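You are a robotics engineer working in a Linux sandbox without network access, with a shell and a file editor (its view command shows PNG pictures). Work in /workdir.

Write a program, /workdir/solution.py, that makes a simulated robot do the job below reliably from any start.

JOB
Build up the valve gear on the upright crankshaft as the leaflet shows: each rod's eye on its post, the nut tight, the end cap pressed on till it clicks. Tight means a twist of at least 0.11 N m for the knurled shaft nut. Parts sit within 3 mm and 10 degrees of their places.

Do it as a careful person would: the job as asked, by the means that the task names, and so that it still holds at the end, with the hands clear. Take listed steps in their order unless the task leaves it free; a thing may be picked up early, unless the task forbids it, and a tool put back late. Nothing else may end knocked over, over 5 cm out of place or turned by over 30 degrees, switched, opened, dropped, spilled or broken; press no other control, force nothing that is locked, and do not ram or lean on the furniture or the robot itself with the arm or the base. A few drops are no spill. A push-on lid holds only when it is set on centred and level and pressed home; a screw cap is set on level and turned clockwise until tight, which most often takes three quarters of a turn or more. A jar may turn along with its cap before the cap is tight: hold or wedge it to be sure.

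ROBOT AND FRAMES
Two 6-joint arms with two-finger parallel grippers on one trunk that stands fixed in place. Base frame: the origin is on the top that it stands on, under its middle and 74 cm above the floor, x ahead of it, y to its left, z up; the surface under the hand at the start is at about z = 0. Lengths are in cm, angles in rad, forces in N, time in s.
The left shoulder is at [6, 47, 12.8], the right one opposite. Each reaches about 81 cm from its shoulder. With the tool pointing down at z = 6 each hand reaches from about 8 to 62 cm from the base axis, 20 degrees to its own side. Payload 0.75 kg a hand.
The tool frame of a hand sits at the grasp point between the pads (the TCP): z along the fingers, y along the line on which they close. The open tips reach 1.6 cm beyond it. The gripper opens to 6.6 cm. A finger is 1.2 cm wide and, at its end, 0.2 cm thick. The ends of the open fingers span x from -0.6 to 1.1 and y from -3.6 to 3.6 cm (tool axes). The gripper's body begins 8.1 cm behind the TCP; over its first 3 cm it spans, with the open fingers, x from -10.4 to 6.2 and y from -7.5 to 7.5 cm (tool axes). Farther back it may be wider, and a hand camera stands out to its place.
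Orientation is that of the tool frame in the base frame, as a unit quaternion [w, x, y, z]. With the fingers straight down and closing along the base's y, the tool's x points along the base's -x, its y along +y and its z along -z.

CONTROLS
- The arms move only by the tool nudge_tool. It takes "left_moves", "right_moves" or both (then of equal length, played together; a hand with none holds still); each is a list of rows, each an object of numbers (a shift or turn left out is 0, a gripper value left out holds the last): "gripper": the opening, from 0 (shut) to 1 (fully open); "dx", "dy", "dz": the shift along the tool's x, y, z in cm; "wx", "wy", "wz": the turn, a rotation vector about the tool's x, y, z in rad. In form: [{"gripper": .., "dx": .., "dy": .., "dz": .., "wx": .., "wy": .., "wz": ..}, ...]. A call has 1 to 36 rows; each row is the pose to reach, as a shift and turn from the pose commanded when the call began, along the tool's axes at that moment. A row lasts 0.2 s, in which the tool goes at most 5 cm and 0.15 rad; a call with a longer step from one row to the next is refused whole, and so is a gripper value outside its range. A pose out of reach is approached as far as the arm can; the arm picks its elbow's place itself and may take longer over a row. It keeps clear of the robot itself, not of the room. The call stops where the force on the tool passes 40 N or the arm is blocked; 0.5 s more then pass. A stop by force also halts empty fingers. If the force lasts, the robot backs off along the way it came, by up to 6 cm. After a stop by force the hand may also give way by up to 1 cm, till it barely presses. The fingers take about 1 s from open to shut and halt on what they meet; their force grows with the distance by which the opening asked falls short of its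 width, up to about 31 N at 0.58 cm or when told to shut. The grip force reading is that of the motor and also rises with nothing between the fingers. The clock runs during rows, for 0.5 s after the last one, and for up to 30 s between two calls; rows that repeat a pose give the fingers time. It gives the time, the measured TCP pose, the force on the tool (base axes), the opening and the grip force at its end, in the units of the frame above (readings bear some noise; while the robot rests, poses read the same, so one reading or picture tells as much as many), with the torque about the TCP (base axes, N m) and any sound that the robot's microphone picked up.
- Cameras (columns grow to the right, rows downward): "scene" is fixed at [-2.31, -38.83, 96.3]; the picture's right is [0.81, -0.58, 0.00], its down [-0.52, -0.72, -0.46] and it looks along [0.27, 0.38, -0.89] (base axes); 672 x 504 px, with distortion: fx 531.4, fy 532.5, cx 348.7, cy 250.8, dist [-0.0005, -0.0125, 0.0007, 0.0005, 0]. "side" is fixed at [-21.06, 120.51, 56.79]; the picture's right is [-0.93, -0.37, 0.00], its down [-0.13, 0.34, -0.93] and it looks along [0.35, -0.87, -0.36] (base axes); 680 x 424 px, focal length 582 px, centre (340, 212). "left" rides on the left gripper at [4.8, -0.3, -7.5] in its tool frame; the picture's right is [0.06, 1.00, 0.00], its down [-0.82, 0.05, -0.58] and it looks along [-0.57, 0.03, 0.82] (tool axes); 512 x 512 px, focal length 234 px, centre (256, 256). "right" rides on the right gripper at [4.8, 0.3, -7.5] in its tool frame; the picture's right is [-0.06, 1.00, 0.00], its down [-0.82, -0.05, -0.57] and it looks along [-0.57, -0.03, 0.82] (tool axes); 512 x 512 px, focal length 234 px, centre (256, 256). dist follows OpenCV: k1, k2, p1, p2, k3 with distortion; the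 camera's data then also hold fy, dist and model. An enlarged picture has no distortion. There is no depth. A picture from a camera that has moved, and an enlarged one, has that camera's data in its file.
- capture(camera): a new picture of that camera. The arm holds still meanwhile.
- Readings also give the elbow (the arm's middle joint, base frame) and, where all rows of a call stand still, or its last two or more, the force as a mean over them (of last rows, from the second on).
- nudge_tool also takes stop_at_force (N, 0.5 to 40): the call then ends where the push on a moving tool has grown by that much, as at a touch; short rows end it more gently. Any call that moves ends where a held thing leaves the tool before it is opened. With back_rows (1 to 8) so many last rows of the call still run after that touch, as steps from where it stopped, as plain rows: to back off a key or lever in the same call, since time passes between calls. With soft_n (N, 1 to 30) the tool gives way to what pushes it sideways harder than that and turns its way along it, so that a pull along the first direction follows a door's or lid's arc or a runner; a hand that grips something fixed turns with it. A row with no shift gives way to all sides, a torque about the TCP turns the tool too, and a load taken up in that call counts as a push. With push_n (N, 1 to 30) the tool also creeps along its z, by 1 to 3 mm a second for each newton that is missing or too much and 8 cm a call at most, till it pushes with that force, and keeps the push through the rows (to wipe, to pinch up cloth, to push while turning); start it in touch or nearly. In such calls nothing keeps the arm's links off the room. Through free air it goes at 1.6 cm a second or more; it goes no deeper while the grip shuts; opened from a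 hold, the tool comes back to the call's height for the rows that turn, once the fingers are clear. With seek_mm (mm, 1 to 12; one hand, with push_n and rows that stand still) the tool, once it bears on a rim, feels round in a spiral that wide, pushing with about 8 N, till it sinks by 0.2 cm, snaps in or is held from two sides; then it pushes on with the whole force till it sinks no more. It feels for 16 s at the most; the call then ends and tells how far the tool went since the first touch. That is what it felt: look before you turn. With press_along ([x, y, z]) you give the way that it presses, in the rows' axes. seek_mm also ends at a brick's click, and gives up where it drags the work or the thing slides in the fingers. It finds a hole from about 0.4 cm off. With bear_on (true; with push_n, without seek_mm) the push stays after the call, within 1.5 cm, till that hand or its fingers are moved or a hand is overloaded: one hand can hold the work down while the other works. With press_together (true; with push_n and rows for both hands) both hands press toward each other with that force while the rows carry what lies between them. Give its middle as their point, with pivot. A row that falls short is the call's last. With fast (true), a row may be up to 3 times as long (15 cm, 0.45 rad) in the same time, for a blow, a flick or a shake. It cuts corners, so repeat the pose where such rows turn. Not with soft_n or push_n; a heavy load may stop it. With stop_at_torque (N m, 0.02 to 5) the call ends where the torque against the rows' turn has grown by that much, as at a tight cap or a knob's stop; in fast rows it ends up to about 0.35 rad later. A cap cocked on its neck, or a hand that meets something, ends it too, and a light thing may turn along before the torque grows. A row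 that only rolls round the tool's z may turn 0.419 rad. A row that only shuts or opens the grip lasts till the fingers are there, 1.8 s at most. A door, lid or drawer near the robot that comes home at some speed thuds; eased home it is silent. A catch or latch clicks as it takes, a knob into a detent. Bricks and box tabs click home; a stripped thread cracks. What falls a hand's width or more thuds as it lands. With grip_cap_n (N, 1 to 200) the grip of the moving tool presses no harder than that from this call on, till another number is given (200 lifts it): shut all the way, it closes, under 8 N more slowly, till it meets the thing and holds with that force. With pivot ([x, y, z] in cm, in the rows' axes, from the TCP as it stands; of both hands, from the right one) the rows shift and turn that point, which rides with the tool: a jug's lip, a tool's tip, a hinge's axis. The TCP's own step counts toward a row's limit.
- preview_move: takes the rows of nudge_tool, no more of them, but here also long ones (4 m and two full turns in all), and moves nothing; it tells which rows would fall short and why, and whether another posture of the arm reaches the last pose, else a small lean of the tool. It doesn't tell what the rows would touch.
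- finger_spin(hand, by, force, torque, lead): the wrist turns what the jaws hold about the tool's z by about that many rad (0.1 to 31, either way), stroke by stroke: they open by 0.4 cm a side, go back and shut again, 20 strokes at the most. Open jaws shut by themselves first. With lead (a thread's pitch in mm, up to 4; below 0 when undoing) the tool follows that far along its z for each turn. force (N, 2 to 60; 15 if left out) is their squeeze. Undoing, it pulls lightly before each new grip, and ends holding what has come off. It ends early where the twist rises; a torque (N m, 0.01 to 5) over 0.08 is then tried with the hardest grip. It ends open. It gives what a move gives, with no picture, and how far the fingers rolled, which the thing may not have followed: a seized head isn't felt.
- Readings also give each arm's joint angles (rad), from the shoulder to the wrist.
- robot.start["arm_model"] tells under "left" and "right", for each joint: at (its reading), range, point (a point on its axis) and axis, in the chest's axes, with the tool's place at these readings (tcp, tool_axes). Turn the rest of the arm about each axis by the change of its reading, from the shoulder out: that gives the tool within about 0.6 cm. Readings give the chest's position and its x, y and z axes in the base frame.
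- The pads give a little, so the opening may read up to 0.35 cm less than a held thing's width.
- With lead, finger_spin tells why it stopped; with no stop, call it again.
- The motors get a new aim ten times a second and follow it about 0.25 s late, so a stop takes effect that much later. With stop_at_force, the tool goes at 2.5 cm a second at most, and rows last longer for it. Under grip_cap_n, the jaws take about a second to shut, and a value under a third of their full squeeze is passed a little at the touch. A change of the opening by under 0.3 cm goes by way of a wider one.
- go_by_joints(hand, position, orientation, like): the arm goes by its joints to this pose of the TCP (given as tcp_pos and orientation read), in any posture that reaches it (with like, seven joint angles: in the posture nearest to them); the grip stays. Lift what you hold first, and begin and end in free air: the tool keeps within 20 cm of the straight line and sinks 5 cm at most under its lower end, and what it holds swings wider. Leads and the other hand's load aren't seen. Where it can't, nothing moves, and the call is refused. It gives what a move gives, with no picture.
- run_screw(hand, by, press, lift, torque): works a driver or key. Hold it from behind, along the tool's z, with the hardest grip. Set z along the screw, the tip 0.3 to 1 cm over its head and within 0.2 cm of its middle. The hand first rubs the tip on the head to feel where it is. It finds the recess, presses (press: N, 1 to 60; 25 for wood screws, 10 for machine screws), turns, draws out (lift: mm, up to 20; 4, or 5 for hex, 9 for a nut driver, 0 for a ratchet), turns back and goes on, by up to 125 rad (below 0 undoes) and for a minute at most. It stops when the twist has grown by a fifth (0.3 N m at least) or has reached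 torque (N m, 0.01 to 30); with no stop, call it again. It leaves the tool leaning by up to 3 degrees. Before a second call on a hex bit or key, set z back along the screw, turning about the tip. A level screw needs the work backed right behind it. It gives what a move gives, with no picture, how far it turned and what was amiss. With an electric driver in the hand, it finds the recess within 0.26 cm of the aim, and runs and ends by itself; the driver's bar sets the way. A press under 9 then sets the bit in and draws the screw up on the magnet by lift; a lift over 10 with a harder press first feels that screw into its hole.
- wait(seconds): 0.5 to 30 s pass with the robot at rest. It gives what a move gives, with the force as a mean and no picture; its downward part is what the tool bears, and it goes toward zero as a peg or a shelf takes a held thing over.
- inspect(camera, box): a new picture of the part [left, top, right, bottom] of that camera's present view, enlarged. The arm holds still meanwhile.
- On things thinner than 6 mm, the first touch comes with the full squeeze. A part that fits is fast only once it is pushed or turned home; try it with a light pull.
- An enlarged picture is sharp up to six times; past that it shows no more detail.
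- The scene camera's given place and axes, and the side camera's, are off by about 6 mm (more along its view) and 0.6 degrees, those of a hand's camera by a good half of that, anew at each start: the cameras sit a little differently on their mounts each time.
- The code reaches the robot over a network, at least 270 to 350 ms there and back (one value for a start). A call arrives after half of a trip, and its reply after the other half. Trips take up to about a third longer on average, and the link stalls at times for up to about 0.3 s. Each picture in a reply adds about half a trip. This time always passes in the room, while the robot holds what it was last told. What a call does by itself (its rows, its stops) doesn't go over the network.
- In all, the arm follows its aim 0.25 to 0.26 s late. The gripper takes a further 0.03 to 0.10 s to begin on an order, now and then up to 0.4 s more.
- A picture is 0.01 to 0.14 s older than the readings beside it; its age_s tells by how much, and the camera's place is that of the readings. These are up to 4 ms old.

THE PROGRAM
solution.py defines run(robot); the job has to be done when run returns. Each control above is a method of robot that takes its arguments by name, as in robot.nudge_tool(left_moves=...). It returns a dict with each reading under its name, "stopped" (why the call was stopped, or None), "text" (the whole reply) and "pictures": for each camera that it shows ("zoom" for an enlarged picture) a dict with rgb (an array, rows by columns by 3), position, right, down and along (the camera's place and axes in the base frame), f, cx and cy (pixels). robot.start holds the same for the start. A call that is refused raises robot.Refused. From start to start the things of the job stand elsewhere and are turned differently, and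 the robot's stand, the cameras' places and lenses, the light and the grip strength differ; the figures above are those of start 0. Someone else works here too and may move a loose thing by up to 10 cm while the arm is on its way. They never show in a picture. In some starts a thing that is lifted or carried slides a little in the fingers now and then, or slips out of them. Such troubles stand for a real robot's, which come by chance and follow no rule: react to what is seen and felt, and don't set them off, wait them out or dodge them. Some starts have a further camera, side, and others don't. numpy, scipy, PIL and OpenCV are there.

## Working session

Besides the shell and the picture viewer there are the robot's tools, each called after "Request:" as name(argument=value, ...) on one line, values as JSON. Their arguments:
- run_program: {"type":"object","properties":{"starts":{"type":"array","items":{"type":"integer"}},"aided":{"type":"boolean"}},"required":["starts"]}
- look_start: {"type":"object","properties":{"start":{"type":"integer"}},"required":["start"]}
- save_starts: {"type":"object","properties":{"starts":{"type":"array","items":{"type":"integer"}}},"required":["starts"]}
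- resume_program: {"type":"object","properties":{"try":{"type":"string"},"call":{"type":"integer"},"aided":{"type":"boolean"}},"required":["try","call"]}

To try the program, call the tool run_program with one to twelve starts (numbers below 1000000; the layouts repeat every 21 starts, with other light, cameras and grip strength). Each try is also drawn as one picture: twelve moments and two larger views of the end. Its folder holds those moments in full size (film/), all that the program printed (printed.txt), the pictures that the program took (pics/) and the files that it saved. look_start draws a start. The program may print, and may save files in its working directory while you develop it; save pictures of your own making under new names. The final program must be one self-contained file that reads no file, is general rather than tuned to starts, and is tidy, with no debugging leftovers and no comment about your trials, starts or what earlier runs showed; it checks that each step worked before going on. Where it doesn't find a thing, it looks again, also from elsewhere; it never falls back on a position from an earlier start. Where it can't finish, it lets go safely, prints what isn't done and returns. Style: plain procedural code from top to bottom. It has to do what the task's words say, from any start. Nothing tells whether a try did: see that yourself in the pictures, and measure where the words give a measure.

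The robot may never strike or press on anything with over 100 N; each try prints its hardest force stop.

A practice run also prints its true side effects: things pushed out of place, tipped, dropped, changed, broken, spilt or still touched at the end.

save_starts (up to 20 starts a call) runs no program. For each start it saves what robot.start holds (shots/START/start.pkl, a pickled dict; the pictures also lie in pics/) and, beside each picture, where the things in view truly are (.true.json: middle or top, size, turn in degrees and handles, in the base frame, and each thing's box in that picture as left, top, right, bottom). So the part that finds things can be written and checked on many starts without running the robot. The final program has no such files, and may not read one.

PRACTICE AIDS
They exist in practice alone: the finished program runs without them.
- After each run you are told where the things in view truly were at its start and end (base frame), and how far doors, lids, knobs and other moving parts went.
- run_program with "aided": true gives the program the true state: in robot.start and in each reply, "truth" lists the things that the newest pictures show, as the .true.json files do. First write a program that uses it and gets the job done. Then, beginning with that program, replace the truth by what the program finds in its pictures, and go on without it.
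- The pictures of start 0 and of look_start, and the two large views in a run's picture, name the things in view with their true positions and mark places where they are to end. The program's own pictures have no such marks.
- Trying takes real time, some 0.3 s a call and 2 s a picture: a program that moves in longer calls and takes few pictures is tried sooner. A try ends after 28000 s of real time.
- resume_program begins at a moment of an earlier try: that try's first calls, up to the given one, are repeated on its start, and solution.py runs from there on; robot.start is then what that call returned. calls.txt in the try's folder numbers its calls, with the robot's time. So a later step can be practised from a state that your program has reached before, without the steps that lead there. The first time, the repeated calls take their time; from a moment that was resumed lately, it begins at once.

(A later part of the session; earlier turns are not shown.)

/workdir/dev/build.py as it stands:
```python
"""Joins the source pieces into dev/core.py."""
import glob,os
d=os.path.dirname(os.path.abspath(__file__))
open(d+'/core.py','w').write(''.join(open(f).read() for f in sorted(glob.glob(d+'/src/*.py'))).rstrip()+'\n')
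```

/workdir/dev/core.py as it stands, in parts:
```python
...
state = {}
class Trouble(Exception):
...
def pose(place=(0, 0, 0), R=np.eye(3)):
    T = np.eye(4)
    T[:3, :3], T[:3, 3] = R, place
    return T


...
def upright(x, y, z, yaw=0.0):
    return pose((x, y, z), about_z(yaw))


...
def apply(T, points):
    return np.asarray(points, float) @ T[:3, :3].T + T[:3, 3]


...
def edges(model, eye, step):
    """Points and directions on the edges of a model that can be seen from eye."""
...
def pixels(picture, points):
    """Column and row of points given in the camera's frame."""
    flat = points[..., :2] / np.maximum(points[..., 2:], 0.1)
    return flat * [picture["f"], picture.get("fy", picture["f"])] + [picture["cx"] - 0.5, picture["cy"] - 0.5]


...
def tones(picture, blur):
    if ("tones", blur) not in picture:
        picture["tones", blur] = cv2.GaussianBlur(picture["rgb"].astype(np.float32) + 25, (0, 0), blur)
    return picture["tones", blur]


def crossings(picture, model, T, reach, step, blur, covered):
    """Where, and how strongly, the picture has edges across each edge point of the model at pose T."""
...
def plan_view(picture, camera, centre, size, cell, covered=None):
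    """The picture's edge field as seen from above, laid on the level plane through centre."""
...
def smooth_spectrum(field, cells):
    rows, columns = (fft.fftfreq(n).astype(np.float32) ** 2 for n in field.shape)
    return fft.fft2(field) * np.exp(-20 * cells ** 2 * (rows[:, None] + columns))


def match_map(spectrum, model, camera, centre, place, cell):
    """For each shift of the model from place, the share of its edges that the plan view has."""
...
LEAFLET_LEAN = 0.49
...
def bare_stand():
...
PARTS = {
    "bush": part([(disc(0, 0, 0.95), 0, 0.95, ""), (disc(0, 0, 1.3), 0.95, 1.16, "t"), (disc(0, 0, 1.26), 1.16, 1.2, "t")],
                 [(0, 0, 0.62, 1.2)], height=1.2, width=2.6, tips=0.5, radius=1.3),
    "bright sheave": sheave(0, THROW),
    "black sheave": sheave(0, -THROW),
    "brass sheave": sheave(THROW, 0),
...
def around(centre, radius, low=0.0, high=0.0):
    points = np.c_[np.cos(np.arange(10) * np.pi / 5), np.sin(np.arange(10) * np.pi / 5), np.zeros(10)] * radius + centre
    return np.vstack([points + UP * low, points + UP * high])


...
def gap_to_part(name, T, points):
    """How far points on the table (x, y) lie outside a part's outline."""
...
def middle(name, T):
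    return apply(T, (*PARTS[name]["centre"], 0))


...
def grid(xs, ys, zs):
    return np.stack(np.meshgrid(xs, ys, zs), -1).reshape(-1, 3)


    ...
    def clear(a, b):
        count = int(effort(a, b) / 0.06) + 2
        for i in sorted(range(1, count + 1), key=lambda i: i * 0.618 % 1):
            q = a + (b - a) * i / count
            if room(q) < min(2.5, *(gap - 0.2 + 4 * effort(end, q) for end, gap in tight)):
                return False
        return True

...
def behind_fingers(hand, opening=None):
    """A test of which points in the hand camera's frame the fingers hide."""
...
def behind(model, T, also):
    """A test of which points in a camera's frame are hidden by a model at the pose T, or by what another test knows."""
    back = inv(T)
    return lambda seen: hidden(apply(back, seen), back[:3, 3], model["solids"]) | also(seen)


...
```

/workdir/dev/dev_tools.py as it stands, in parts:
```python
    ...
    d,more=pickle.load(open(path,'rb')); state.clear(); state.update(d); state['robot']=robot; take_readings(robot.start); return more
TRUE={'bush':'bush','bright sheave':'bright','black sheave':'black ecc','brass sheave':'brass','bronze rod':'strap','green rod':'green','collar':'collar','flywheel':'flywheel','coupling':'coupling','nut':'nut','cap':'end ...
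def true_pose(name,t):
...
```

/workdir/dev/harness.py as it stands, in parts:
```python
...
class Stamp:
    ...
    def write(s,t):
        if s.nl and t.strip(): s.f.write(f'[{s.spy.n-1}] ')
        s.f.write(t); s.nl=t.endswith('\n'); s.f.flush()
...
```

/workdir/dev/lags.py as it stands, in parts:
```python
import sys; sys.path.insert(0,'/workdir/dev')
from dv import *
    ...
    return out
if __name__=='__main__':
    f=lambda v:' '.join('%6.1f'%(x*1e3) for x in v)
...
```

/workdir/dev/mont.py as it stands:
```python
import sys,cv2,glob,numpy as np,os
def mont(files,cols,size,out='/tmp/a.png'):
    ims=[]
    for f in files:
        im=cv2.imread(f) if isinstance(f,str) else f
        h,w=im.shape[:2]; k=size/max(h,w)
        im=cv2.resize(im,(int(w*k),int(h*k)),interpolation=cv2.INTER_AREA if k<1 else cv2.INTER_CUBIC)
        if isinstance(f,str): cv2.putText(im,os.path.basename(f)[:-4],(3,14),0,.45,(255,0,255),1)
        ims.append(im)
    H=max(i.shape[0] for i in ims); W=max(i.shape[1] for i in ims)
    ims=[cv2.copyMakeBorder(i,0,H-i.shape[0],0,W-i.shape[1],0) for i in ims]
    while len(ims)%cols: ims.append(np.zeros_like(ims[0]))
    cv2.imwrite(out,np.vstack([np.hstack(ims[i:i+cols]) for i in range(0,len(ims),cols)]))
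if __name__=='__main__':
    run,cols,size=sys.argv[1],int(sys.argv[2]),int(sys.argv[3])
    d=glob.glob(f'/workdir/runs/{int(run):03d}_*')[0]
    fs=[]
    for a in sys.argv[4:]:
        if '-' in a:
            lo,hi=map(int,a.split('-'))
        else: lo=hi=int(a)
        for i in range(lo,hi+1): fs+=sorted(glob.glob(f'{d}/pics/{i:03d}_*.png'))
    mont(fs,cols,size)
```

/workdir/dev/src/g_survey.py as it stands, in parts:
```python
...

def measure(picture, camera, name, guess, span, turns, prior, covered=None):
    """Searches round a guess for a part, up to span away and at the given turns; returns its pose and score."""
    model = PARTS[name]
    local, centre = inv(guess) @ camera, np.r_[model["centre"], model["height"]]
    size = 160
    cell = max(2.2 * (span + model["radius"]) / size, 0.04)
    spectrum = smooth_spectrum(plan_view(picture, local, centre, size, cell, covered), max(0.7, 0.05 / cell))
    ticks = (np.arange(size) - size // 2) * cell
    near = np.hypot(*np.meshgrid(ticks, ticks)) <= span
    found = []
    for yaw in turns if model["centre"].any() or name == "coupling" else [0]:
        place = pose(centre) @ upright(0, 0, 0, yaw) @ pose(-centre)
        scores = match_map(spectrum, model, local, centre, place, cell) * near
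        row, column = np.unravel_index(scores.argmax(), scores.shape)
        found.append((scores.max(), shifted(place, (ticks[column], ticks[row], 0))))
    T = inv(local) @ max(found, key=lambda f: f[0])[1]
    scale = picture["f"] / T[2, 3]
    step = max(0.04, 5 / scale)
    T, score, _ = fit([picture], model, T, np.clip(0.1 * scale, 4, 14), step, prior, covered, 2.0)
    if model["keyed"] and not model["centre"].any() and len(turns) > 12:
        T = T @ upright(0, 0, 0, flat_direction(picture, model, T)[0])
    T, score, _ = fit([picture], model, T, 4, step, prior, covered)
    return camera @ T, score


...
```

View /tmp/a.png

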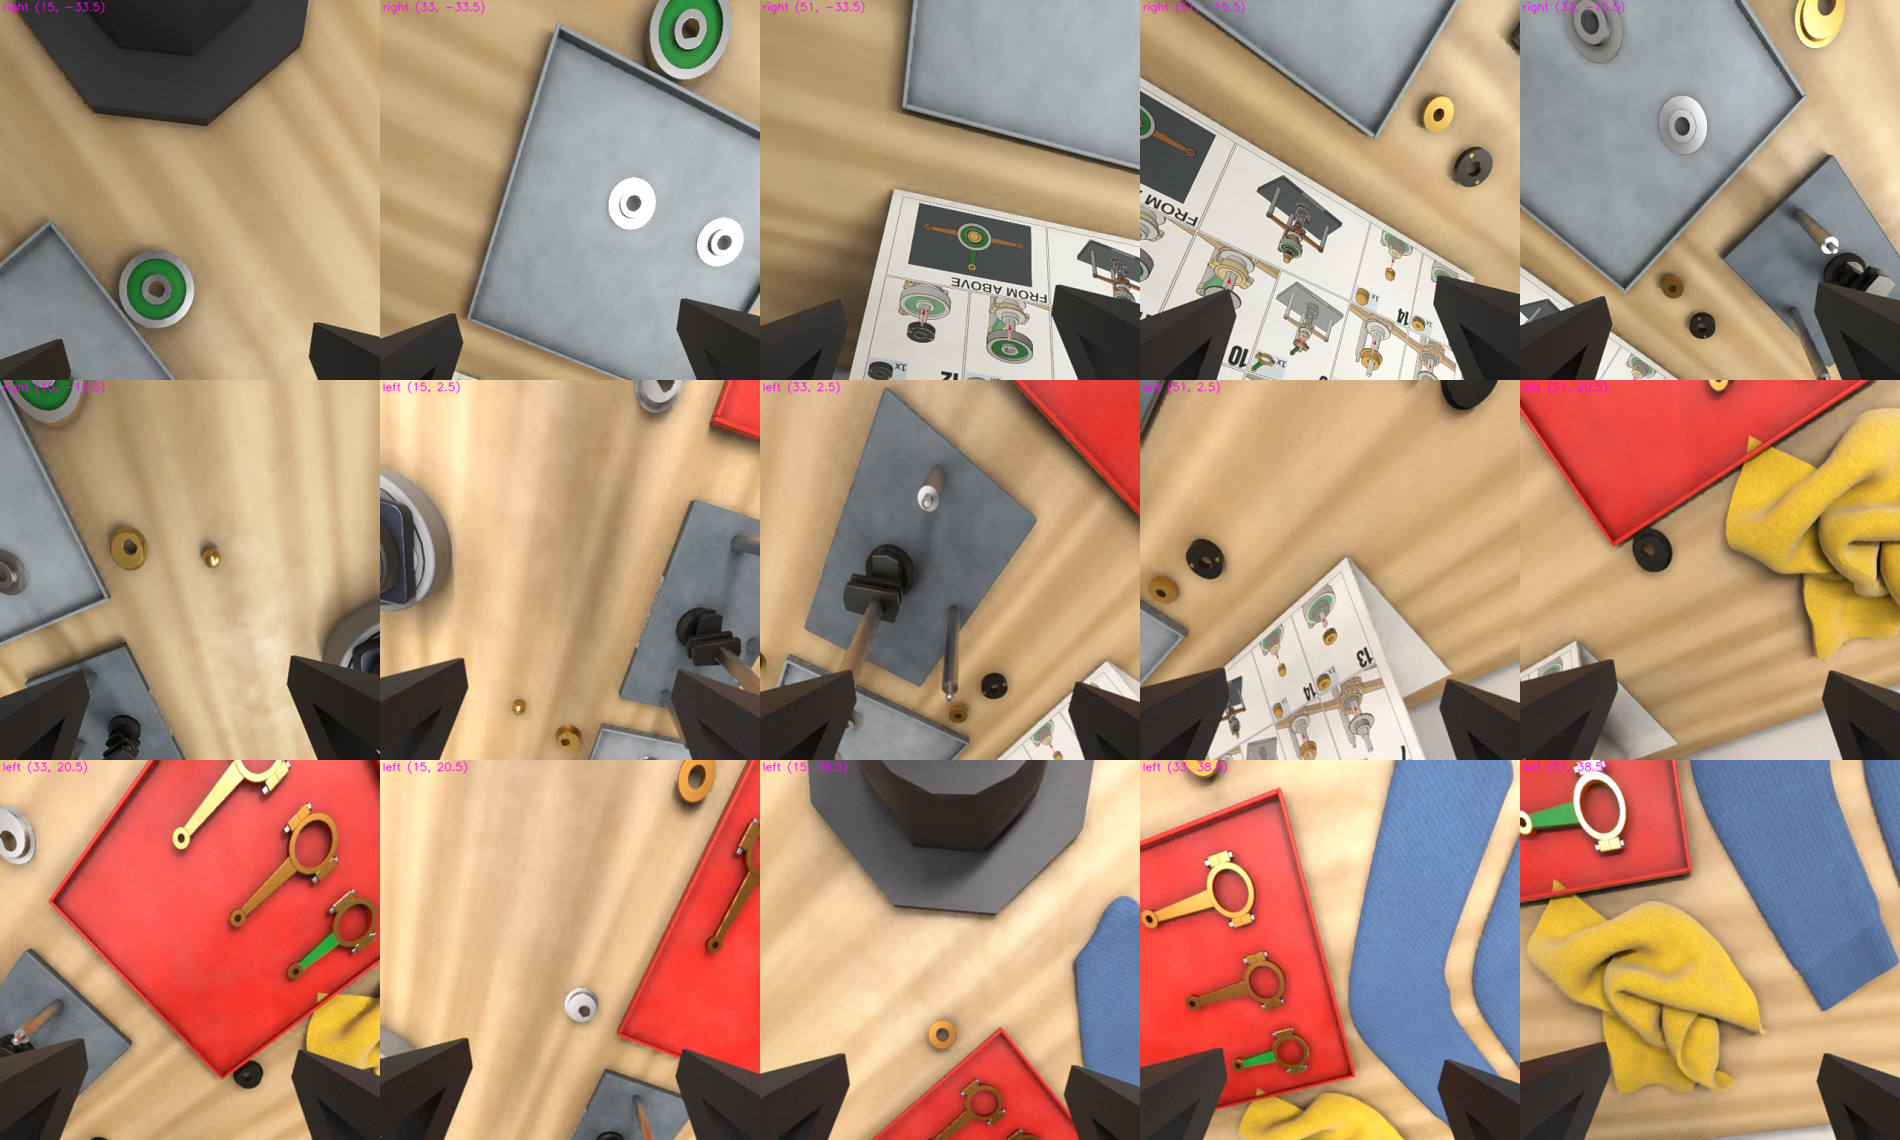

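```bash
cd /workdir; python3 - <<'E'
def sub(f,a,b):
    s=open(f).read(); assert s.count(a)==1,(f,a,s.count(a)); open(f,'w').write(s.replace(a,b))
G='dev/src/g_survey.py'
sub(G,'''def measure(picture, camera, name, guess, span, turns, prior, covered=None):
    """Searches round a guess for a part, up to span away and at the given turns; returns its pose and score."""
    model = PARTS[name]
    local, centre = inv(guess) @ camera, np.r_[model["centre"], model["height"]]
    size = 160
    cell = max(2.2 * (span + model["radius"]) / size, 0.04)
''','''def measure(picture, camera, name, guess, span, turns, prior, covered=None, about_ring=False):
    """Searches round a guess for a part, up to span away and at the given turns; returns its pose and score."""
    model = PARTS[name]
    local, centre = inv(guess) @ camera, np.r_[(0, 0) if about_ring else model["centre"], model["height"]]
    size = 160
    cell = max(2.2 * (span + model["radius"] + 3 * about_ring) / size, 0.04)
''')
E
python3 dev/build.py; cat > dev/det0.py <<'E'
import sys; sys.path.insert(0,'/workdir/dev')
from dv import *
import aided, core
from dev_tools import *
from scipy import ndimage
FAM={'bush':(1.28,0.62),'bright sheave':(1.4,),'bronze rod':(1.8,1.42),'green rod':(1.8,1.42),'collar':(1.1,0.62),'flywheel':(2.83,2.255),'coupling':(1.5,0.62),'nut':(1.11,0.43),'cap':(0.8,)}
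fam=lambda n:'bright sheave' if 'sheave' in n else n
def load(run):
    S=pickle.load(open(run+'/survey.pkl','rb')); d,_=pickle.load(open(run+'/state_survey.pkl','rb')); state.clear(); state.update(d); return S
def cover(s):
    cam=s['cam']; f=behind_fingers(s['hand'],6.6)
    f=behind(dict(solids=bare_stand()['solids'][1:]),inv(cam)@state['stand'],f)
    L=inv(state['leaflet'])@cam; n=np.array([np.cos(LEAFLET_LEAN),0,-np.sin(LEAFLET_LEAN)])
    def g(seen):
        p=apply(L,seen); e=L[:3,3]; t=(e@n)/((e-p)@n+1e-9); c=e+(p-e)*t[:,None]
        return f(seen)|((p@n>0)&(abs(c[:,1])<21)&(c[:,2]<26.5))
    return g
def detect(s):
    pic,cam,cov=s['pic'],s['cam'],cover(s); centre=np.r_[s['target'],1.4]; size,cell=384,0.1
    spec=smooth_spectrum(plan_view(pic,cam,centre,size,cell,cov),0.8); out=[]
    for name,radii in FAM.items():
        m=PARTS[name]
        sc=match_map(spec,dict(solids=[],marks=[(0,0,r,0) for r in radii]),cam,centre,pose(centre),cell)
        rows,cols=np.nonzero((sc==ndimage.maximum_filter(sc,15))&(sc>0.2))
        for r,c in sorted(zip(rows,cols),key=lambda rc:-sc[rc])[:5]:
            p=centre+np.array([c-size//2,r-size//2,0])*cell
            p=cam[:3,3]+(p-cam[:3,3])*(0.2+m['height']-cam[2,3])/(p[2]-cam[2,3])
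            rod=m['length']>0
            guess=upright(p[0],p[1],0.2)@pose(-np.r_[m['centre'],0]*(not rod))
            T,score=measure(pic,cam,name,guess,0.7,np.radians(np.arange(0,360,4 if rod else 20)),(0.3,0.3,0.2,0.01,0.01,0.1),cov,rod)
            a=len(crossings(pic,m,inv(cam)@T,3,0.1,0.7,None)[0]) if score>0 else 1
            c=crossings(pic,m,inv(cam)@T,3,0.1,0.7,cov); n=len(edges(m,apply(inv(T),cam[:3,3]),0.1)[0])
            out.append(dict(name=name,T=T,score=score,ring=sc[r,c] if False else sc[r,cols[list(rows).index(r)]],vis=0 if c is None else len(c[0])/n))
    return out
if __name__=='__main__':
    for run in sys.argv[1:]:
        S=load(run); t0=time.time(); R=[detect(s) for s in S]; print(run,time.time()-t0,sum(map(len,R)))
        pickle.dump(R,open(run+'/det0.pkl','wb'))
E
(python3 dev/det0.py runs/012_start{0,4,10} & python3 dev/det0.py runs/012_start{12,14,18}; wait)
cat > dev/det0_eval.py <<'E'
import sys; sys.path.insert(0,'/workdir/dev')
from det0 import *
right={n:[] for n in FAM}; wrong={n:[] for n in FAM}; junk={n:[] for n in FAM}
for run in sys.argv[1:]:
    S=load(run); R=pickle.load(open(run+'/det0.pkl','rb')); items=state['loose']
    for it in items:
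        best=[]
        for s,r in zip(S,R):
            near=[d for d in r if norm((middle(d['name'],d['T'])-middle(it['name'],it['pose']))[:2])<1.3 and d['vis']>0.7]
            a=max([d['score'] for d in near if d['name']==fam(it['name'])],default=0); b=max([(d['score'],d['name']) for d in near if d['name']!=fam(it['name'])],default=(0,''))
            if a or b[0]: best.append('%.2f/%.2f%s'%(a,b[0],b[1][:3] if b[0]>a else ''))
        print(run[-7:],'%-14s'%it['name'],it['pose'][:2,3].round(0),' '.join(best))
    for s,r in zip(S,R):
        for d in r:
            if d['vis']>0.7 and min(gap_to_part(it['name'],it['pose'],middle(d['name'],d['T'])[None,:2])[0] for it in items)>1: junk[d['name']].append(round(d['score'],2))
for n in FAM: print('junk',n,sorted(junk[n])[::-1][:12])
E
python3 dev/det0_eval.py runs/012_start{0,4,10,12,14,18} | sed 's/np.float64//g'
```

```text
runs/012_start12 121.92893886566162 621
runs/012_start14 99.32552695274353 581
runs/012_start18 114.46352553367615 630
runs/012_start0 122.88905096054077 631
runs/012_start4 108.82703351974487 617
runs/012_start10 110.75148868560791 627
_start0 bush           [20. 36.] 0.84/0.53
_start0 bright sheave  [44.  6.] 0.77/0.57 0.80/0.50 0.83/0.63 0.81/0.62
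_start0 bronze rod     [54. 22.] 0.72/0.66 0.75/0.73
_start0 black sheave   [27. 27.] 0.79/0.46 0.82/0.51 0.77/0.53 0.81/0.50
_start0 bronze rod     [35. 45.] 0.85/0.77
_start0 collar         [47. 15.] 0.82/0.62 0.80/0.66
_start0 brass sheave   [ 48. -32.] 0.80/0.66 0.81/0.53
_start0 green rod      [42. 42.] 0.82/0.71 0.85/0.63
_start0 collar         [13. -2.] 0.62/0.62 0.71/0.50
_start0 flywheel       [ 18. -26.] 0.85/0.70 0.85/0.75
_start0 coupling       [49. -0.] 0.82/0.70 0.61/0.65bri 0.80/0.68
_start0 nut            [ 25. -10.] 0.80/0.54 0.86/0.68 0.85/0.65 0.84/0.54
_start0 cap            [ 40. -17.] 0.81/0.64 0.57/0.61nut
_start4 bush           [20. 33.] 0.83/0.58 0.85/0.63
_start4 bright sheave  [19. 15.] 0.81/0.00 0.83/0.58
_start4 bronze rod     [28. 32.] 0.83/0.80 0.85/0.75
_start4 black sheave   [48. 16.] 0.81/0.55 0.77/0.69
_start4 bronze rod     [35. 32.] 0.85/0.76 0.84/0.77
_start4 collar         [ 32. -20.] 0.65/0.47 0.85/0.73
_start4 brass sheave   [ 20. -18.] 0.00/0.49cou 0.79/0.56 0.70/0.45
_start4 green rod      [42. 32.] 0.83/0.73 0.82/0.74 0.84/0.82
_start4 collar         [ 32. -28.] 0.65/0.46 0.82/0.71
_start4 flywheel       [ 20. -30.] 0.86/0.73 0.86/0.76
_start4 coupling       [44. -6.] 0.85/0.70 0.82/0.66 0.65/0.66bri 0.81/0.69
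_start4 nut            [ 43. -11.] 0.85/0.57 0.78/0.61 0.85/0.67 0.81/0.59
_start4 cap            [ 13. -14.] 0.79/0.54 0.74/0.58
start10 bush           [40. 24.] 0.84/0.59
start10 bright sheave  [43. 14.] 0.00/0.53cou 0.84/0.54 0.84/0.65
start10 bronze rod     [33. 12.] 0.86/0.81 0.86/0.77
start10 black sheave   [37.  6.] 0.83/0.55 0.83/0.68
start10 bronze rod     [12.  9.] 0.86/0.79 0.83/0.75
start10 collar         [ 40. -30.] 0.84/0.68
start10 brass sheave   [19. -6.] 0.79/0.64 0.84/0.66
start10 green rod      [17. 21.] 0.86/0.72
start10 collar         [ 34. -31.] 0.68/0.47
start10 flywheel       [  8. -24.] 0.86/0.73
start10 coupling       [ 45. -12.] 0.82/0.64 0.74/0.69 0.72/0.67 0.78/0.55
start10 nut            [ 42. -36.] 0.82/0.57 0.00/0.49cap
start10 cap            [ 20. -21.] 0.82/0.63
start12 bush           [41. 19.] 0.85/0.54 0.83/0.62
start12 bright sheave  [17. 24.] 0.81/0.62 0.00/0.64nut
start12 bronze rod     [28. 42.] 0.84/0.77 0.86/0.75
start12 black sheave   [39. 45.] 0.83/0.52
start12 bronze rod     [34. 38.] 0.85/0.74
start12 collar         [ 34. -14.] 0.85/0.76 0.82/0.67 0.80/0.74
start12 brass sheave   [42. 12.] 0.80/0.61 0.81/0.55 0.78/0.67
start12 green rod      [56. 19.] 0.80/0.67
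start12 collar         [11. -2.] 0.65/0.67cap 0.63/0.47
start12 flywheel       [43. -0.] 0.00/0.66cap 0.86/0.78 0.85/0.69 0.85/0.73
start12 coupling       [ 41. -26.] 0.61/0.62bri 0.83/0.57 0.86/0.63
start12 nut            [ 22. -24.] 0.86/0.50 0.85/0.59 0.79/0.63
start12 cap            [ 29. -18.] 0.69/0.55 0.79/0.57 0.80/0.58
start14 bush           [45. -4.] 0.84/0.59 0.82/0.64 0.83/0.66 0.83/0.57
start14 bright sheave  [37. 19.] 0.82/0.52
start14 bronze rod     [19. 26.] 0.84/0.77 0.84/0.74
start14 black sheave   [10. 14.] 0.82/0.55
start14 bronze rod     [35. 32.] 0.86/0.77 0.86/0.78
start14 collar         [ 10. -22.] 0.83/0.73 0.65/0.44
start14 brass sheave   [46.  3.] 0.59/0.64cou 0.80/0.67 0.80/0.63 0.75/0.67 0.70/0.66
start14 green rod      [42. 32.] 0.84/0.72 0.83/0.77 0.84/0.80
start14 collar         [ 31. -17.] 0.80/0.62 0.79/0.63 0.00/0.61bri
start14 flywheel       [14.  1.] 0.85/0.76 0.86/0.66 0.85/0.72
start14 coupling       [  9. -35.] 0.71/0.61
start14 nut            [ 38. -18.] 0.83/0.67 0.63/0.64bus
start14 cap            [ 39. -10.] 0.76/0.47 0.67/0.57 0.81/0.64
start18 bush           [43. 18.] 0.84/0.53 0.83/0.57
start18 bright sheave  [43.  3.] 0.69/0.66 0.80/0.57 0.81/0.55 0.73/0.63
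start18 bronze rod     [55. 21.] 0.72/0.64 0.00/0.69gre
start18 black sheave   [46. 11.] 0.00/0.53bus 0.80/0.55 0.82/0.60 0.78/0.62
start18 bronze rod     [25. 41.] 0.83/0.76 0.85/0.75
start18 collar         [ 43. -25.] 0.81/0.71 0.70/0.50 0.84/0.74
start18 brass sheave   [20.  3.] 0.81/0.68 0.81/0.58 0.81/0.54 0.77/0.65
start18 green rod      [40. 41.] 0.82/0.70 0.85/0.61
start18 collar         [ 33. -17.] 0.70/0.52 0.85/0.71 0.81/0.70
start18 flywheel       [ 37. -36.] 0.87/0.76
start18 coupling       [ 32. -26.] 0.85/0.60 0.84/0.54
start18 nut            [ 18. -26.] 0.85/0.57 0.61/0.62cap 0.84/0.60
start18 cap            [47. -1.] 0.83/0.57 0.73/0.70 0.66/0.58 0.61/0.57
junk bush [(0.62), (0.61), (0.6), (0.6), (0.6), (0.6), (0.6), (0.59), (0.59), (0.59), (0.59), (0.58)]
junk bright sheave [(0.59), (0.59), (0.59), (0.58), (0.57), (0.57), (0.56), (0.56), (0.56), (0.56), (0.56), (0.56)]
junk bronze rod [(0.6), (0.6), (0.6), (0.59), (0.58), (0.58), (0.57), (0.57), (0.56), (0.56), (0.56), (0.56)]
junk green rod [(0.61), (0.6), (0.6), (0.59), (0.58), (0.58), (0.58), (0.58), (0.58), (0.57), (0.57), (0.57)]
junk collar [(0.55), (0.55), (0.55), (0.55), (0.54), (0.53), (0.53), (0.52), (0.52), (0.51), (0.5), (0.5)]
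junk flywheel [(0.58), (0.56), (0.55), (0.55), (0.54), (0.54), (0.54), (0.53), (0.53), (0.51), (0.51), (0.5)]
junk coupling [(0.63), (0.6), (0.59), (0.59), (0.58), (0.58), (0.57), (0.56), (0.56), (0.55), (0.55), (0.55)]
junk nut [(0.65), (0.64), (0.62), (0.62), (0.61), (0.61), (0.59), (0.59), (0.58), (0.58), (0.57), (0.57)]
junk cap [(0.67), (0.66), (0.66), (0.65), (0.65), (0.65), (0.64), (0.64), (0.63), (0.63), (0.62), (0.62)]/workdir/dev/core.py:939: RuntimeWarning: divide by zero encountered in log
  view = np.log(cv2.remap(tones(picture, 1.4), pixels(picture, apply(T, points)).astype(np.float32), None, cv2.INTER_LINEAR))
numpy/lib/_function_base_impl.py:1305: RuntimeWarning: invalid value encountered in subtract
  out[tuple(slice1)] = (f[tuple(slice4)] - f[tuple(slice2)]) / (2. * ax_dx)
numpy/lib/_function_base_impl.py:1334: RuntimeWarning: invalid value encountered in subtract
  out[tuple(slice1)] = (f[tuple(slice2)] - f[tuple(slice3)]) / dx_n
/workdir/dev/core.py:941: RuntimeWarning: invalid value encountered in divide
  slope = slope / (slope.max(1, keepdims=True) + 0.02)
/workdir/dev/core.py:939: RuntimeWarning: divide by zero encountered in log
  view = np.log(cv2.remap(tones(picture, 1.4), pixels(picture, apply(T, points)).astype(np.float32), None, cv2.INTER_LINEAR))
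numpy/lib/_function_base_impl.py:1305: RuntimeWarning: invalid value encountered in subtract
  out[tuple(slice1)] = (f[tuple(slice4)] - f[tuple(slice2)]) / (2. * ax_dx)
numpy/lib/_function_base_impl.py:1327: RuntimeWarning: invalid value encountered in subtract
  out[tuple(slice1)] = (f[tuple(slice2)] - f[tuple(slice3)]) / dx_0
numpy/lib/_function_base_impl.py:1334: RuntimeWarning: invalid value encountered in subtract
  out[tuple(slice1)] = (f[tuple(slice2)] - f[tuple(slice3)]) / dx_n
/workdir/dev/core.py:941: RuntimeWarning: invalid value encountered in divide
  slope = slope / (slope.max(1, keepdims=True) + 0.02)
numpy/lib/_function_base_impl.py:1327: RuntimeWarning: invalid value encountered in subtract
  out[tuple(slice1)] = (f[tuple(slice2)] - f[tuple(slice3)]) / dx_0
```

```bash
cd /workdir; cat > dev/det1.py <<'E'
import sys; sys.path.insert(0,'/workdir/dev')
from det0 import *
junk={n:[] for n in FAM}; true={n:[] for n in FAM}
for run in sys.argv[1:]:
    S=load(run); items=state['loose']
    for k,it in enumerate(items): it['seen']=[]
    for s in S:
        pic,cam,cov=s['pic'],s['cam'],cover(s); centre=np.r_[s['target'],1.4]; size,cell=384,0.1
        spec=smooth_spectrum(plan_view(pic,cam,centre,size,cell,cov),0.6)
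        for name,radii in FAM.items():
            m=PARTS[name]
            sc=match_map(spec,dict(solids=[],marks=[(0,0,r,0) for r in radii]),cam,centre,pose(centre),cell)
            rows,cols=np.nonzero((sc==ndimage.maximum_filter(sc,15))&(sc>0.15))
            for r,c in zip(rows,cols):
                p=centre+np.array([c-size//2,r-size//2,0])*cell
                near=[it for it in items if gap_to_part(it['name'],it['pose'],p[None,:2])[0]<1]
                if not near: junk[name].append(sc[r,c])
                for it in near:
                    if fam(it['name'])==name and norm((it['pose'][:2,3] if m['length'] else middle(it['name'],it['pose'])[:2])-p[:2])<1.2: it['seen'].append(sc[r,c])
    for it in items: true[fam(it['name'])].append(max(it['seen'],default=0))
for n in FAM: print('%-14s true'%n,np.sort(true[n])[:8].round(2),'junk',np.sort(junk[n])[::-1][[0,2,5,10,20] if len(junk[n])>20 else slice(0,5)].round(2))
E
time python3 dev/det1.py runs/012_start{0,4,10,12,14,18}
```

```text
bush           true [0.88 0.88 0.89 0.9  0.91 0.91] junk [0.47 0.39 0.37 0.34 0.3 ]
bright sheave  true [0.49 0.7  0.7  0.7  0.74 0.74 0.74 0.74] junk [0.54 0.53 0.43 0.42 0.39]
bronze rod     true [0.61 0.61 0.72 0.73 0.74 0.74 0.74 0.76] junk [0.43 0.41 0.4  0.39 0.36]
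green rod      true [0.6  0.68 0.71 0.71 0.81 0.83] junk [0.43 0.41 0.4  0.39 0.36]
collar         true [0.46 0.48 0.5  0.56 0.62 0.66 0.67 0.69] junk [0.51 0.46 0.37 0.35 0.33]
flywheel       true [0.61 0.91 0.91 0.92 0.92 0.94] junk [0.4  0.38 0.35 0.33 0.32]
coupling       true [0.72 0.74 0.76 0.79 0.8  0.8 ] junk [0.41 0.39 0.35 0.33 0.31]
nut            true [0.79 0.88 0.89 0.92 0.93 0.93] junk [0.49 0.44 0.37 0.35 0.32]
cap            true [0.7  0.82 0.82 0.84 0.86 0.88] junk [0.55 0.53 0.52 0.49 0.42]
real	0m41.662s
user	0m58.949s
sys	0m5.307s
```

```bash
cd /workdir; cat > dev/det2.py <<'E'
import sys; sys.path.insert(0,'/workdir/dev')
from det0 import *
RINGS={'bush':(1.2,1.28,0.62),'bright sheave':(1.2,1.4),'bronze rod':(0.9,1.8,1.42),'green rod':(0.9,1.8,1.42),'collar':(0.2,1.975),'flywheel':(1.4,2.83,2.255),'coupling':(1.0,1.5,0.62),'nut':(1.2,1.11,0.43),'cap':(0.8,0.8)}
def likeness(picture,camera,name,T,covered):
    model=PARTS[name]; local=inv(T)@camera; centre=np.r_[model['centre'],model['height']]; size=160; cell=0.07
    field=plan_view(picture,local,centre,size,cell,covered)
    return match_map(smooth_spectrum(field,0.5),model,local,centre,np.eye(4),cell)[size//2,size//2]
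def face(picture,camera,name,T):
    m=PARTS[name]
    if m['length']: p=grid(np.linspace(2.4,4.6,6),[-0.15,0.15],[0.8])
    else:
        r={'flywheel':1.7,'collar':0.87,'nut':0.75,'cap':0.45,'bush':0.95,'coupling':0.85}.get(name,0.85)
        p=around((0,0,0),r,m['height'],m['height'])[:10]
    at=pixels(picture,apply(inv(camera)@T,p)).astype(np.float32)
    return np.median(cv2.remap(tones(picture,0.7),at[None],None,cv2.INTER_LINEAR,borderMode=cv2.BORDER_REPLICATE)[0],0)-25
def detect(s):
    pic,cam,cov=s['pic'],s['cam'],cover(s); centre=np.r_[s['target'],1.2]; size,cell=384,0.1
    spec=smooth_spectrum(plan_view(pic,cam,centre,size,cell,cov),0.6); out=[]
    for name,(z,*radii) in RINGS.items():
        m=PARTS[name]
        sc=match_map(spec,dict(solids=[],marks=[(0,0,r,0) for r in radii]),cam,centre,pose(centre),cell)
        rows,cols=np.nonzero((sc==ndimage.maximum_filter(sc,15))&(sc>0.36))
        for r,c in sorted(zip(rows,cols),key=lambda rc:-sc[rc])[:6]:
            p=centre+np.array([c-size//2,r-size//2,0])*cell
            p=cam[:3,3]+(p-cam[:3,3])*(0.2+z-cam[2,3])/(p[2]-cam[2,3])
            rod=m['length']>0
            guess=upright(p[0],p[1],0.2)@pose(-np.r_[m['centre'],0]*(not rod))
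            T,score=measure(pic,cam,name,guess,0.5,np.radians(np.arange(0,360,5 if rod else 30)),(0.3,0.3,0.2,0.01,0.01,0.1),cov,rod)
            cc=crossings(pic,m,inv(cam)@T,3,0.1,0.7,cov); n=len(edges(m,apply(inv(T),cam[:3,3]),0.1)[0])
            out.append(dict(name=name,T=T,fit=score,score=likeness(pic,cam,name,T,cov),ring=sc[r,c],vis=0 if cc is None else len(cc[0])/n,rgb=face(pic,cam,name,T),light=np.median(pic['rgb'].reshape(-1,3),0)))
    return out
if __name__=='__main__':
    for run in sys.argv[1:]:
        S=load(run); t0=time.time(); R=[detect(s) for s in S]; print(run,time.time()-t0,sum(map(len,R)))
        pickle.dump(R,open(run+'/det0.pkl','wb'))
E
export OMP_NUM_THREADS=1 OPENBLAS_NUM_THREADS=1
(python3 dev/det2.py runs/012_start{0,4,10} & python3 dev/det2.py runs/012_start{12,14,18}; wait) 2>&1 | grep runs/
python3 dev/det0_eval.py runs/012_start{0,4,10,12,14,18} | sed 's/np.float[0-9]*//g' | cut -c1-150 | awk '!/junk/{print} /junk/{print}' | sed -E 's/\(([0-9.]{4})[0-9]*\)/\1/g' | sort -k2,3 -s
```

```text
runs/012_start0 51.51440167427063 293
runs/012_start4 48.0307834148407 319
runs/012_start10 40.72702217102051 248
runs/012_start12 49.12761878967285 253
runs/012_start14 48.01170825958252 303
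runs/012_start18 47.556496381759644 306
_start0 black sheave   [27. 27.] 0.73/0.50 0.86/0.56 0.81/0.58 0.84/0.51
_start4 black sheave   [48. 16.] 0.76/0.47 0.75/0.58
start10 black sheave   [37.  6.] 0.85/0.59 0.84/0.65
start12 black sheave   [39. 45.] 0.81/0.49
start14 black sheave   [10. 14.] 0.79/0.48
start18 black sheave   [46. 11.] 0.77/0.55 0.78/0.52 0.74/0.53
_start0 brass sheave   [ 48. -32.] 0.69/0.55 0.71/0.49
_start4 brass sheave   [ 20. -18.] 0.00/0.26col 0.78/0.57 0.53/0.42
start10 brass sheave   [19. -6.] 0.71/0.58 0.74/0.53
start12 brass sheave   [42. 12.] 0.59/0.45 0.75/0.49 0.62/0.63bus
start14 brass sheave   [46.  3.] 0.47/0.42 0.67/0.53 0.68/0.57 0.51/0.46 0.44/0.32
start18 brass sheave   [20.  3.] 0.66/0.57 0.78/0.56 0.80/0.54 0.74/0.54
_start0 bright sheave  [44.  6.] 0.67/0.50 0.74/0.49 0.54/0.36 0.61/0.52
_start4 bright sheave  [19. 15.] 0.48/0.00 0.81/0.47
start10 bright sheave  [43. 14.] 0.00/0.28cou 0.83/0.56 0.75/0.49
start12 bright sheave  [17. 24.] 0.61/0.42
start14 bright sheave  [37. 19.] 0.77/0.48
start18 bright sheave  [43.  3.] 0.44/0.44 0.68/0.44 0.70/0.51 0.45/0.42
junk bright sheave [0.38, 0.38, 0.37, 0.37, 0.36, 0.36, 0.34, 0.34, 0.34, 0.33, 0.31, 0.31]
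_start0 bronze rod     [54. 22.] 0.63/0.51 0.59/0.49
_start0 bronze rod     [35. 45.] 0.79/0.66
_start4 bronze rod     [28. 32.] 0.57/0.60gre 0.82/0.70
_start4 bronze rod     [35. 32.] 0.80/0.68 0.75/0.63
start10 bronze rod     [33. 12.] 0.63/0.65gre 0.79/0.67
start10 bronze rod     [12.  9.] 0.83/0.71 0.69/0.54
start12 bronze rod     [28. 42.] 0.71/0.59 0.84/0.70
start12 bronze rod     [34. 38.] 0.77/0.64
start14 bronze rod     [19. 26.] 0.78/0.65 0.74/0.63
start14 bronze rod     [35. 32.] 0.79/0.67 0.77/0.64
start18 bronze rod     [55. 21.] 0.62/0.50 0.00/0.44gre
start18 bronze rod     [25. 41.] 0.74/0.61 0.84/0.71
junk bronze rod [0.47, 0.47, 0.43, 0.43, 0.43, 0.42, 0.42, 0.42, 0.42, 0.39, 0.39, 0.38]
_start0 bush           [20. 36.] 0.88/0.57
_start4 bush           [20. 33.] 0.70/0.52 0.89/0.59
start10 bush           [40. 24.] 0.90/0.55
start12 bush           [41. 19.] 0.91/0.62 0.94/0.60
start18 bush           [43. 18.] 0.93/0.61 0.90/0.57
start14 bush           [45. -4.] 0.91/0.57 0.79/0.58 0.82/0.57 0.84/0.55
junk bush [0.39, 0.39, 0.38, 0.36, 0.34, 0.32]
_start0 cap            [ 40. -17.] 0.79/0.53 0.47/0.00
_start4 cap            [ 13. -14.] 0.78/0.31 0.64/0.43
start10 cap            [ 20. -21.] 0.78/0.42
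start12 cap            [ 29. -18.] 0.65/0.39 0.83/0.44 0.73/0.52
start14 cap            [ 39. -10.] 0.78/0.40 0.61/0.40 0.54/0.44
start18 cap            [47. -1.] 0.59/0.41 0.52/0.42 0.54/0.51 0.53/0.41
junk cap [0.44, (0.4), 0.38, 0.38, 0.37, 0.37, 0.36, 0.35, 0.34, 0.34, 0.34, 0.33]
_start4 collar         [ 32. -20.] 0.65/0.53 0.74/0.52
_start4 collar         [ 32. -28.] 0.62/0.53 0.58/0.54
start10 collar         [ 40. -30.] 0.66/0.50
start10 collar         [ 34. -31.] 0.62/0.56
start12 collar         [ 34. -14.] 0.68/0.60 0.67/0.35 0.64/0.53
start14 collar         [ 10. -22.] 0.75/0.62 0.59/0.45
start14 collar         [ 31. -17.] 0.67/0.47 0.60/0.48 0.00/0.24bri
start18 collar         [ 43. -25.] 0.62/0.51 0.66/0.59 0.74/0.59
start18 collar         [ 33. -17.] 0.51/0.67cap 0.71/0.52 0.47/0.51cap
start12 collar         [11. -2.] 0.52/0.66cap 0.61/0.55
_start0 collar         [13. -2.] 0.56/0.64cap 0.66/0.62
_start0 collar         [47. 15.] 0.75/0.58 0.69/0.61
junk collar [0.28, 0.26, 0.26, 0.25, 0.25, 0.24, 0.23, 0.22, 0.22, 0.21, 0.21, 0.21]
start10 coupling       [ 45. -12.] 0.85/0.69 0.78/0.64 0.75/0.52 0.75/0.41
start12 coupling       [ 41. -26.] 0.82/0.47 0.75/0.39 0.79/0.53
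start14 coupling       [  9. -35.] 0.67/0.60
start18 coupling       [ 32. -26.] 0.85/0.56 0.64/0.58
_start4 coupling       [44. -6.] 0.86/0.68 0.81/0.65 0.73/0.57 0.80/0.66
_start0 coupling       [49. -0.] 0.85/0.68 0.44/0.41 0.62/0.51 0.78/0.67
junk coupling [0.28, 0.28, 0.27, 0.25, 0.23]
_start0 flywheel       [ 18. -26.] 0.95/0.81 0.78/0.83nut
_start4 flywheel       [ 20. -30.] 0.93/0.79 0.72/0.79nut
start10 flywheel       [  8. -24.] 0.70/0.81nut
start18 flywheel       [ 37. -36.] 0.95/0.80
start14 flywheel       [14.  1.] 0.92/0.93nut 0.95/0.88 0.45/0.00
start12 flywheel       [43. -0.] 0.00/0.49cap 0.88/0.83 0.85/0.80 0.87/0.74
junk flywheel [0.24, 0.22, (0.2)]
_start0 green rod      [42. 42.] 0.72/0.57 0.64/0.47
_start4 green rod      [42. 32.] 0.75/0.59 0.70/0.55 0.76/0.64
start10 green rod      [17. 21.] 0.78/0.59
start12 green rod      [56. 19.] 0.64/0.51
start14 green rod      [42. 32.] 0.71/0.54 0.68/0.57 0.83/0.66
start18 green rod      [40. 41.] 0.72/0.59 0.64/0.46
junk green rod [0.47, 0.46, 0.41, 0.41, 0.41, 0.41, 0.41, 0.41, (0.4), (0.4), (0.4), (0.4)]
_start0 nut            [ 25. -10.] 0.93/0.61 0.92/0.71 0.87/0.72 0.93/0.59
_start4 nut            [ 43. -11.] 0.92/0.64 0.81/0.70 0.85/0.64 0.80/0.50
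start10 nut            [ 42. -36.] 0.93/0.65 0.00/0.34cap
start12 nut            [ 22. -24.] 0.73/0.43 0.70/0.40 0.79/0.65
start14 nut            [ 38. -18.] 0.94/0.75 0.00/0.23cap
start18 nut            [ 18. -26.] 0.92/0.53 0.42/0.33 0.83/0.63
junk nut [0.44, (0.4), 0.37, 0.35, 0.35, 0.31, (0.3)]
```

```bash
cd /workdir; cat > /tmp/col.py <<'E'
import sys; sys.path.insert(0,'/workdir/dev')
from det0 import *
C={n:[] for n in PARTS}
for run in sys.argv[1:]:
    S=load(run); R=pickle.load(open(run+'/det0.pkl','rb'))
    for it in state['loose']:
        for s,r in zip(S,R):
            near=[d for d in r if norm((middle(d['name'],d['T'])-middle(it['name'],it['pose']))[:2])<1.3 and d['vis']>0.7 and d['name']==fam(it['name']) and d['score']>0.45]
            if near: C[it['name']].append(max(near,key=lambda d:d['score'])['rgb'])
for n,c in C.items():
    c=np.array(c); c=c[np.argsort(c.sum(1))]; print(n,' '.join('%d,%d,%d'%tuple(v) for v in c))
E
python3 /tmp/col.py runs/012_start{0,4,10,12,14,18}; python3 - <<'E'
import sys; sys.path.insert(0,'/workdir/dev')
from dv import *
fs=sorted(glob.glob('/workdir/runs/012_start18/notes/*look*')+glob.glob('/workdir/runs/014_*/notes/*')+glob.glob('/workdir/runs/015_*/notes/*'))
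print(len(fs)); mont(fs[:30],6,300)
E
```

```text
bush 81,53,17 86,56,18 101,61,21 102,63,24 109,64,23 115,72,28 155,97,39 173,115,52 215,146,64 219,152,68 233,157,68 254,178,83
bright sheave 94,83,76 92,86,83 98,91,82 100,97,89 106,99,92 106,100,94 128,121,115 143,138,130 169,161,157 176,177,175 198,192,190 205,199,197
black sheave 33,31,28 41,37,32 42,39,35 43,40,35 43,40,36 46,39,35 44,41,36 48,46,42 51,46,41 56,51,46 99,95,88 107,108,97 136,131,122
brass sheave 98,71,27 98,73,30 104,71,28 117,79,31 108,85,35 118,81,33 123,84,35 122,92,42 150,118,54 168,130,63 171,138,70 188,154,75 199,150,70 207,161,80 229,185,102 253,227,134 235,227,153
bronze rod 97,60,20 115,73,27 123,74,29 123,74,29 124,77,30 126,84,33 133,85,35 134,90,36 134,91,37 149,95,40 150,95,40 149,97,41 157,105,46 158,107,47 175,116,50 192,126,54 250,185,89 254,200,98 249,220,140 254,235,154 246,254,191
green rod 30,133,45 32,138,48 44,149,52 41,161,57 42,161,59 45,166,61 49,183,72 76,158,85 77,170,86 72,187,84 92,178,106 96,181,105
collar 97,87,76 107,95,86 109,98,91 114,108,100 122,113,105 124,113,106 133,121,113 148,137,132 143,142,138 159,156,158 182,182,180 191,185,185 220,211,200 219,215,214 232,237,236 253,249,244 254,254,254 254,254,254 254,254,254 254,254,254 254,254,254 254,254,254 254,254,254 254,254,254 254,254,254
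flywheel 26,118,38 33,116,47 35,124,48 34,131,45 34,149,51 44,139,59 48,145,61 50,142,64 76,138,82 83,137,89 96,163,97 97,173,106
coupling 35,31,25 34,32,27 35,34,30 37,35,29 40,37,32 41,37,32 42,39,34 45,42,36 46,42,37 53,50,42 55,50,45 58,55,50 72,71,66 75,71,67 87,85,78 146,140,133 147,144,135
nut 98,70,28 103,76,32 105,75,31 117,80,31 128,93,41 147,104,46 148,111,51 174,132,62 175,137,65 205,165,78 244,199,101 243,202,103 254,254,196 249,250,252 254,254,254
cap 125,96,43 127,98,55 145,108,49 139,111,55 150,115,56 161,119,52 155,121,63 148,126,72 177,133,59 178,137,61 172,139,79 176,139,83 177,139,86 194,152,73 198,161,102
34
```

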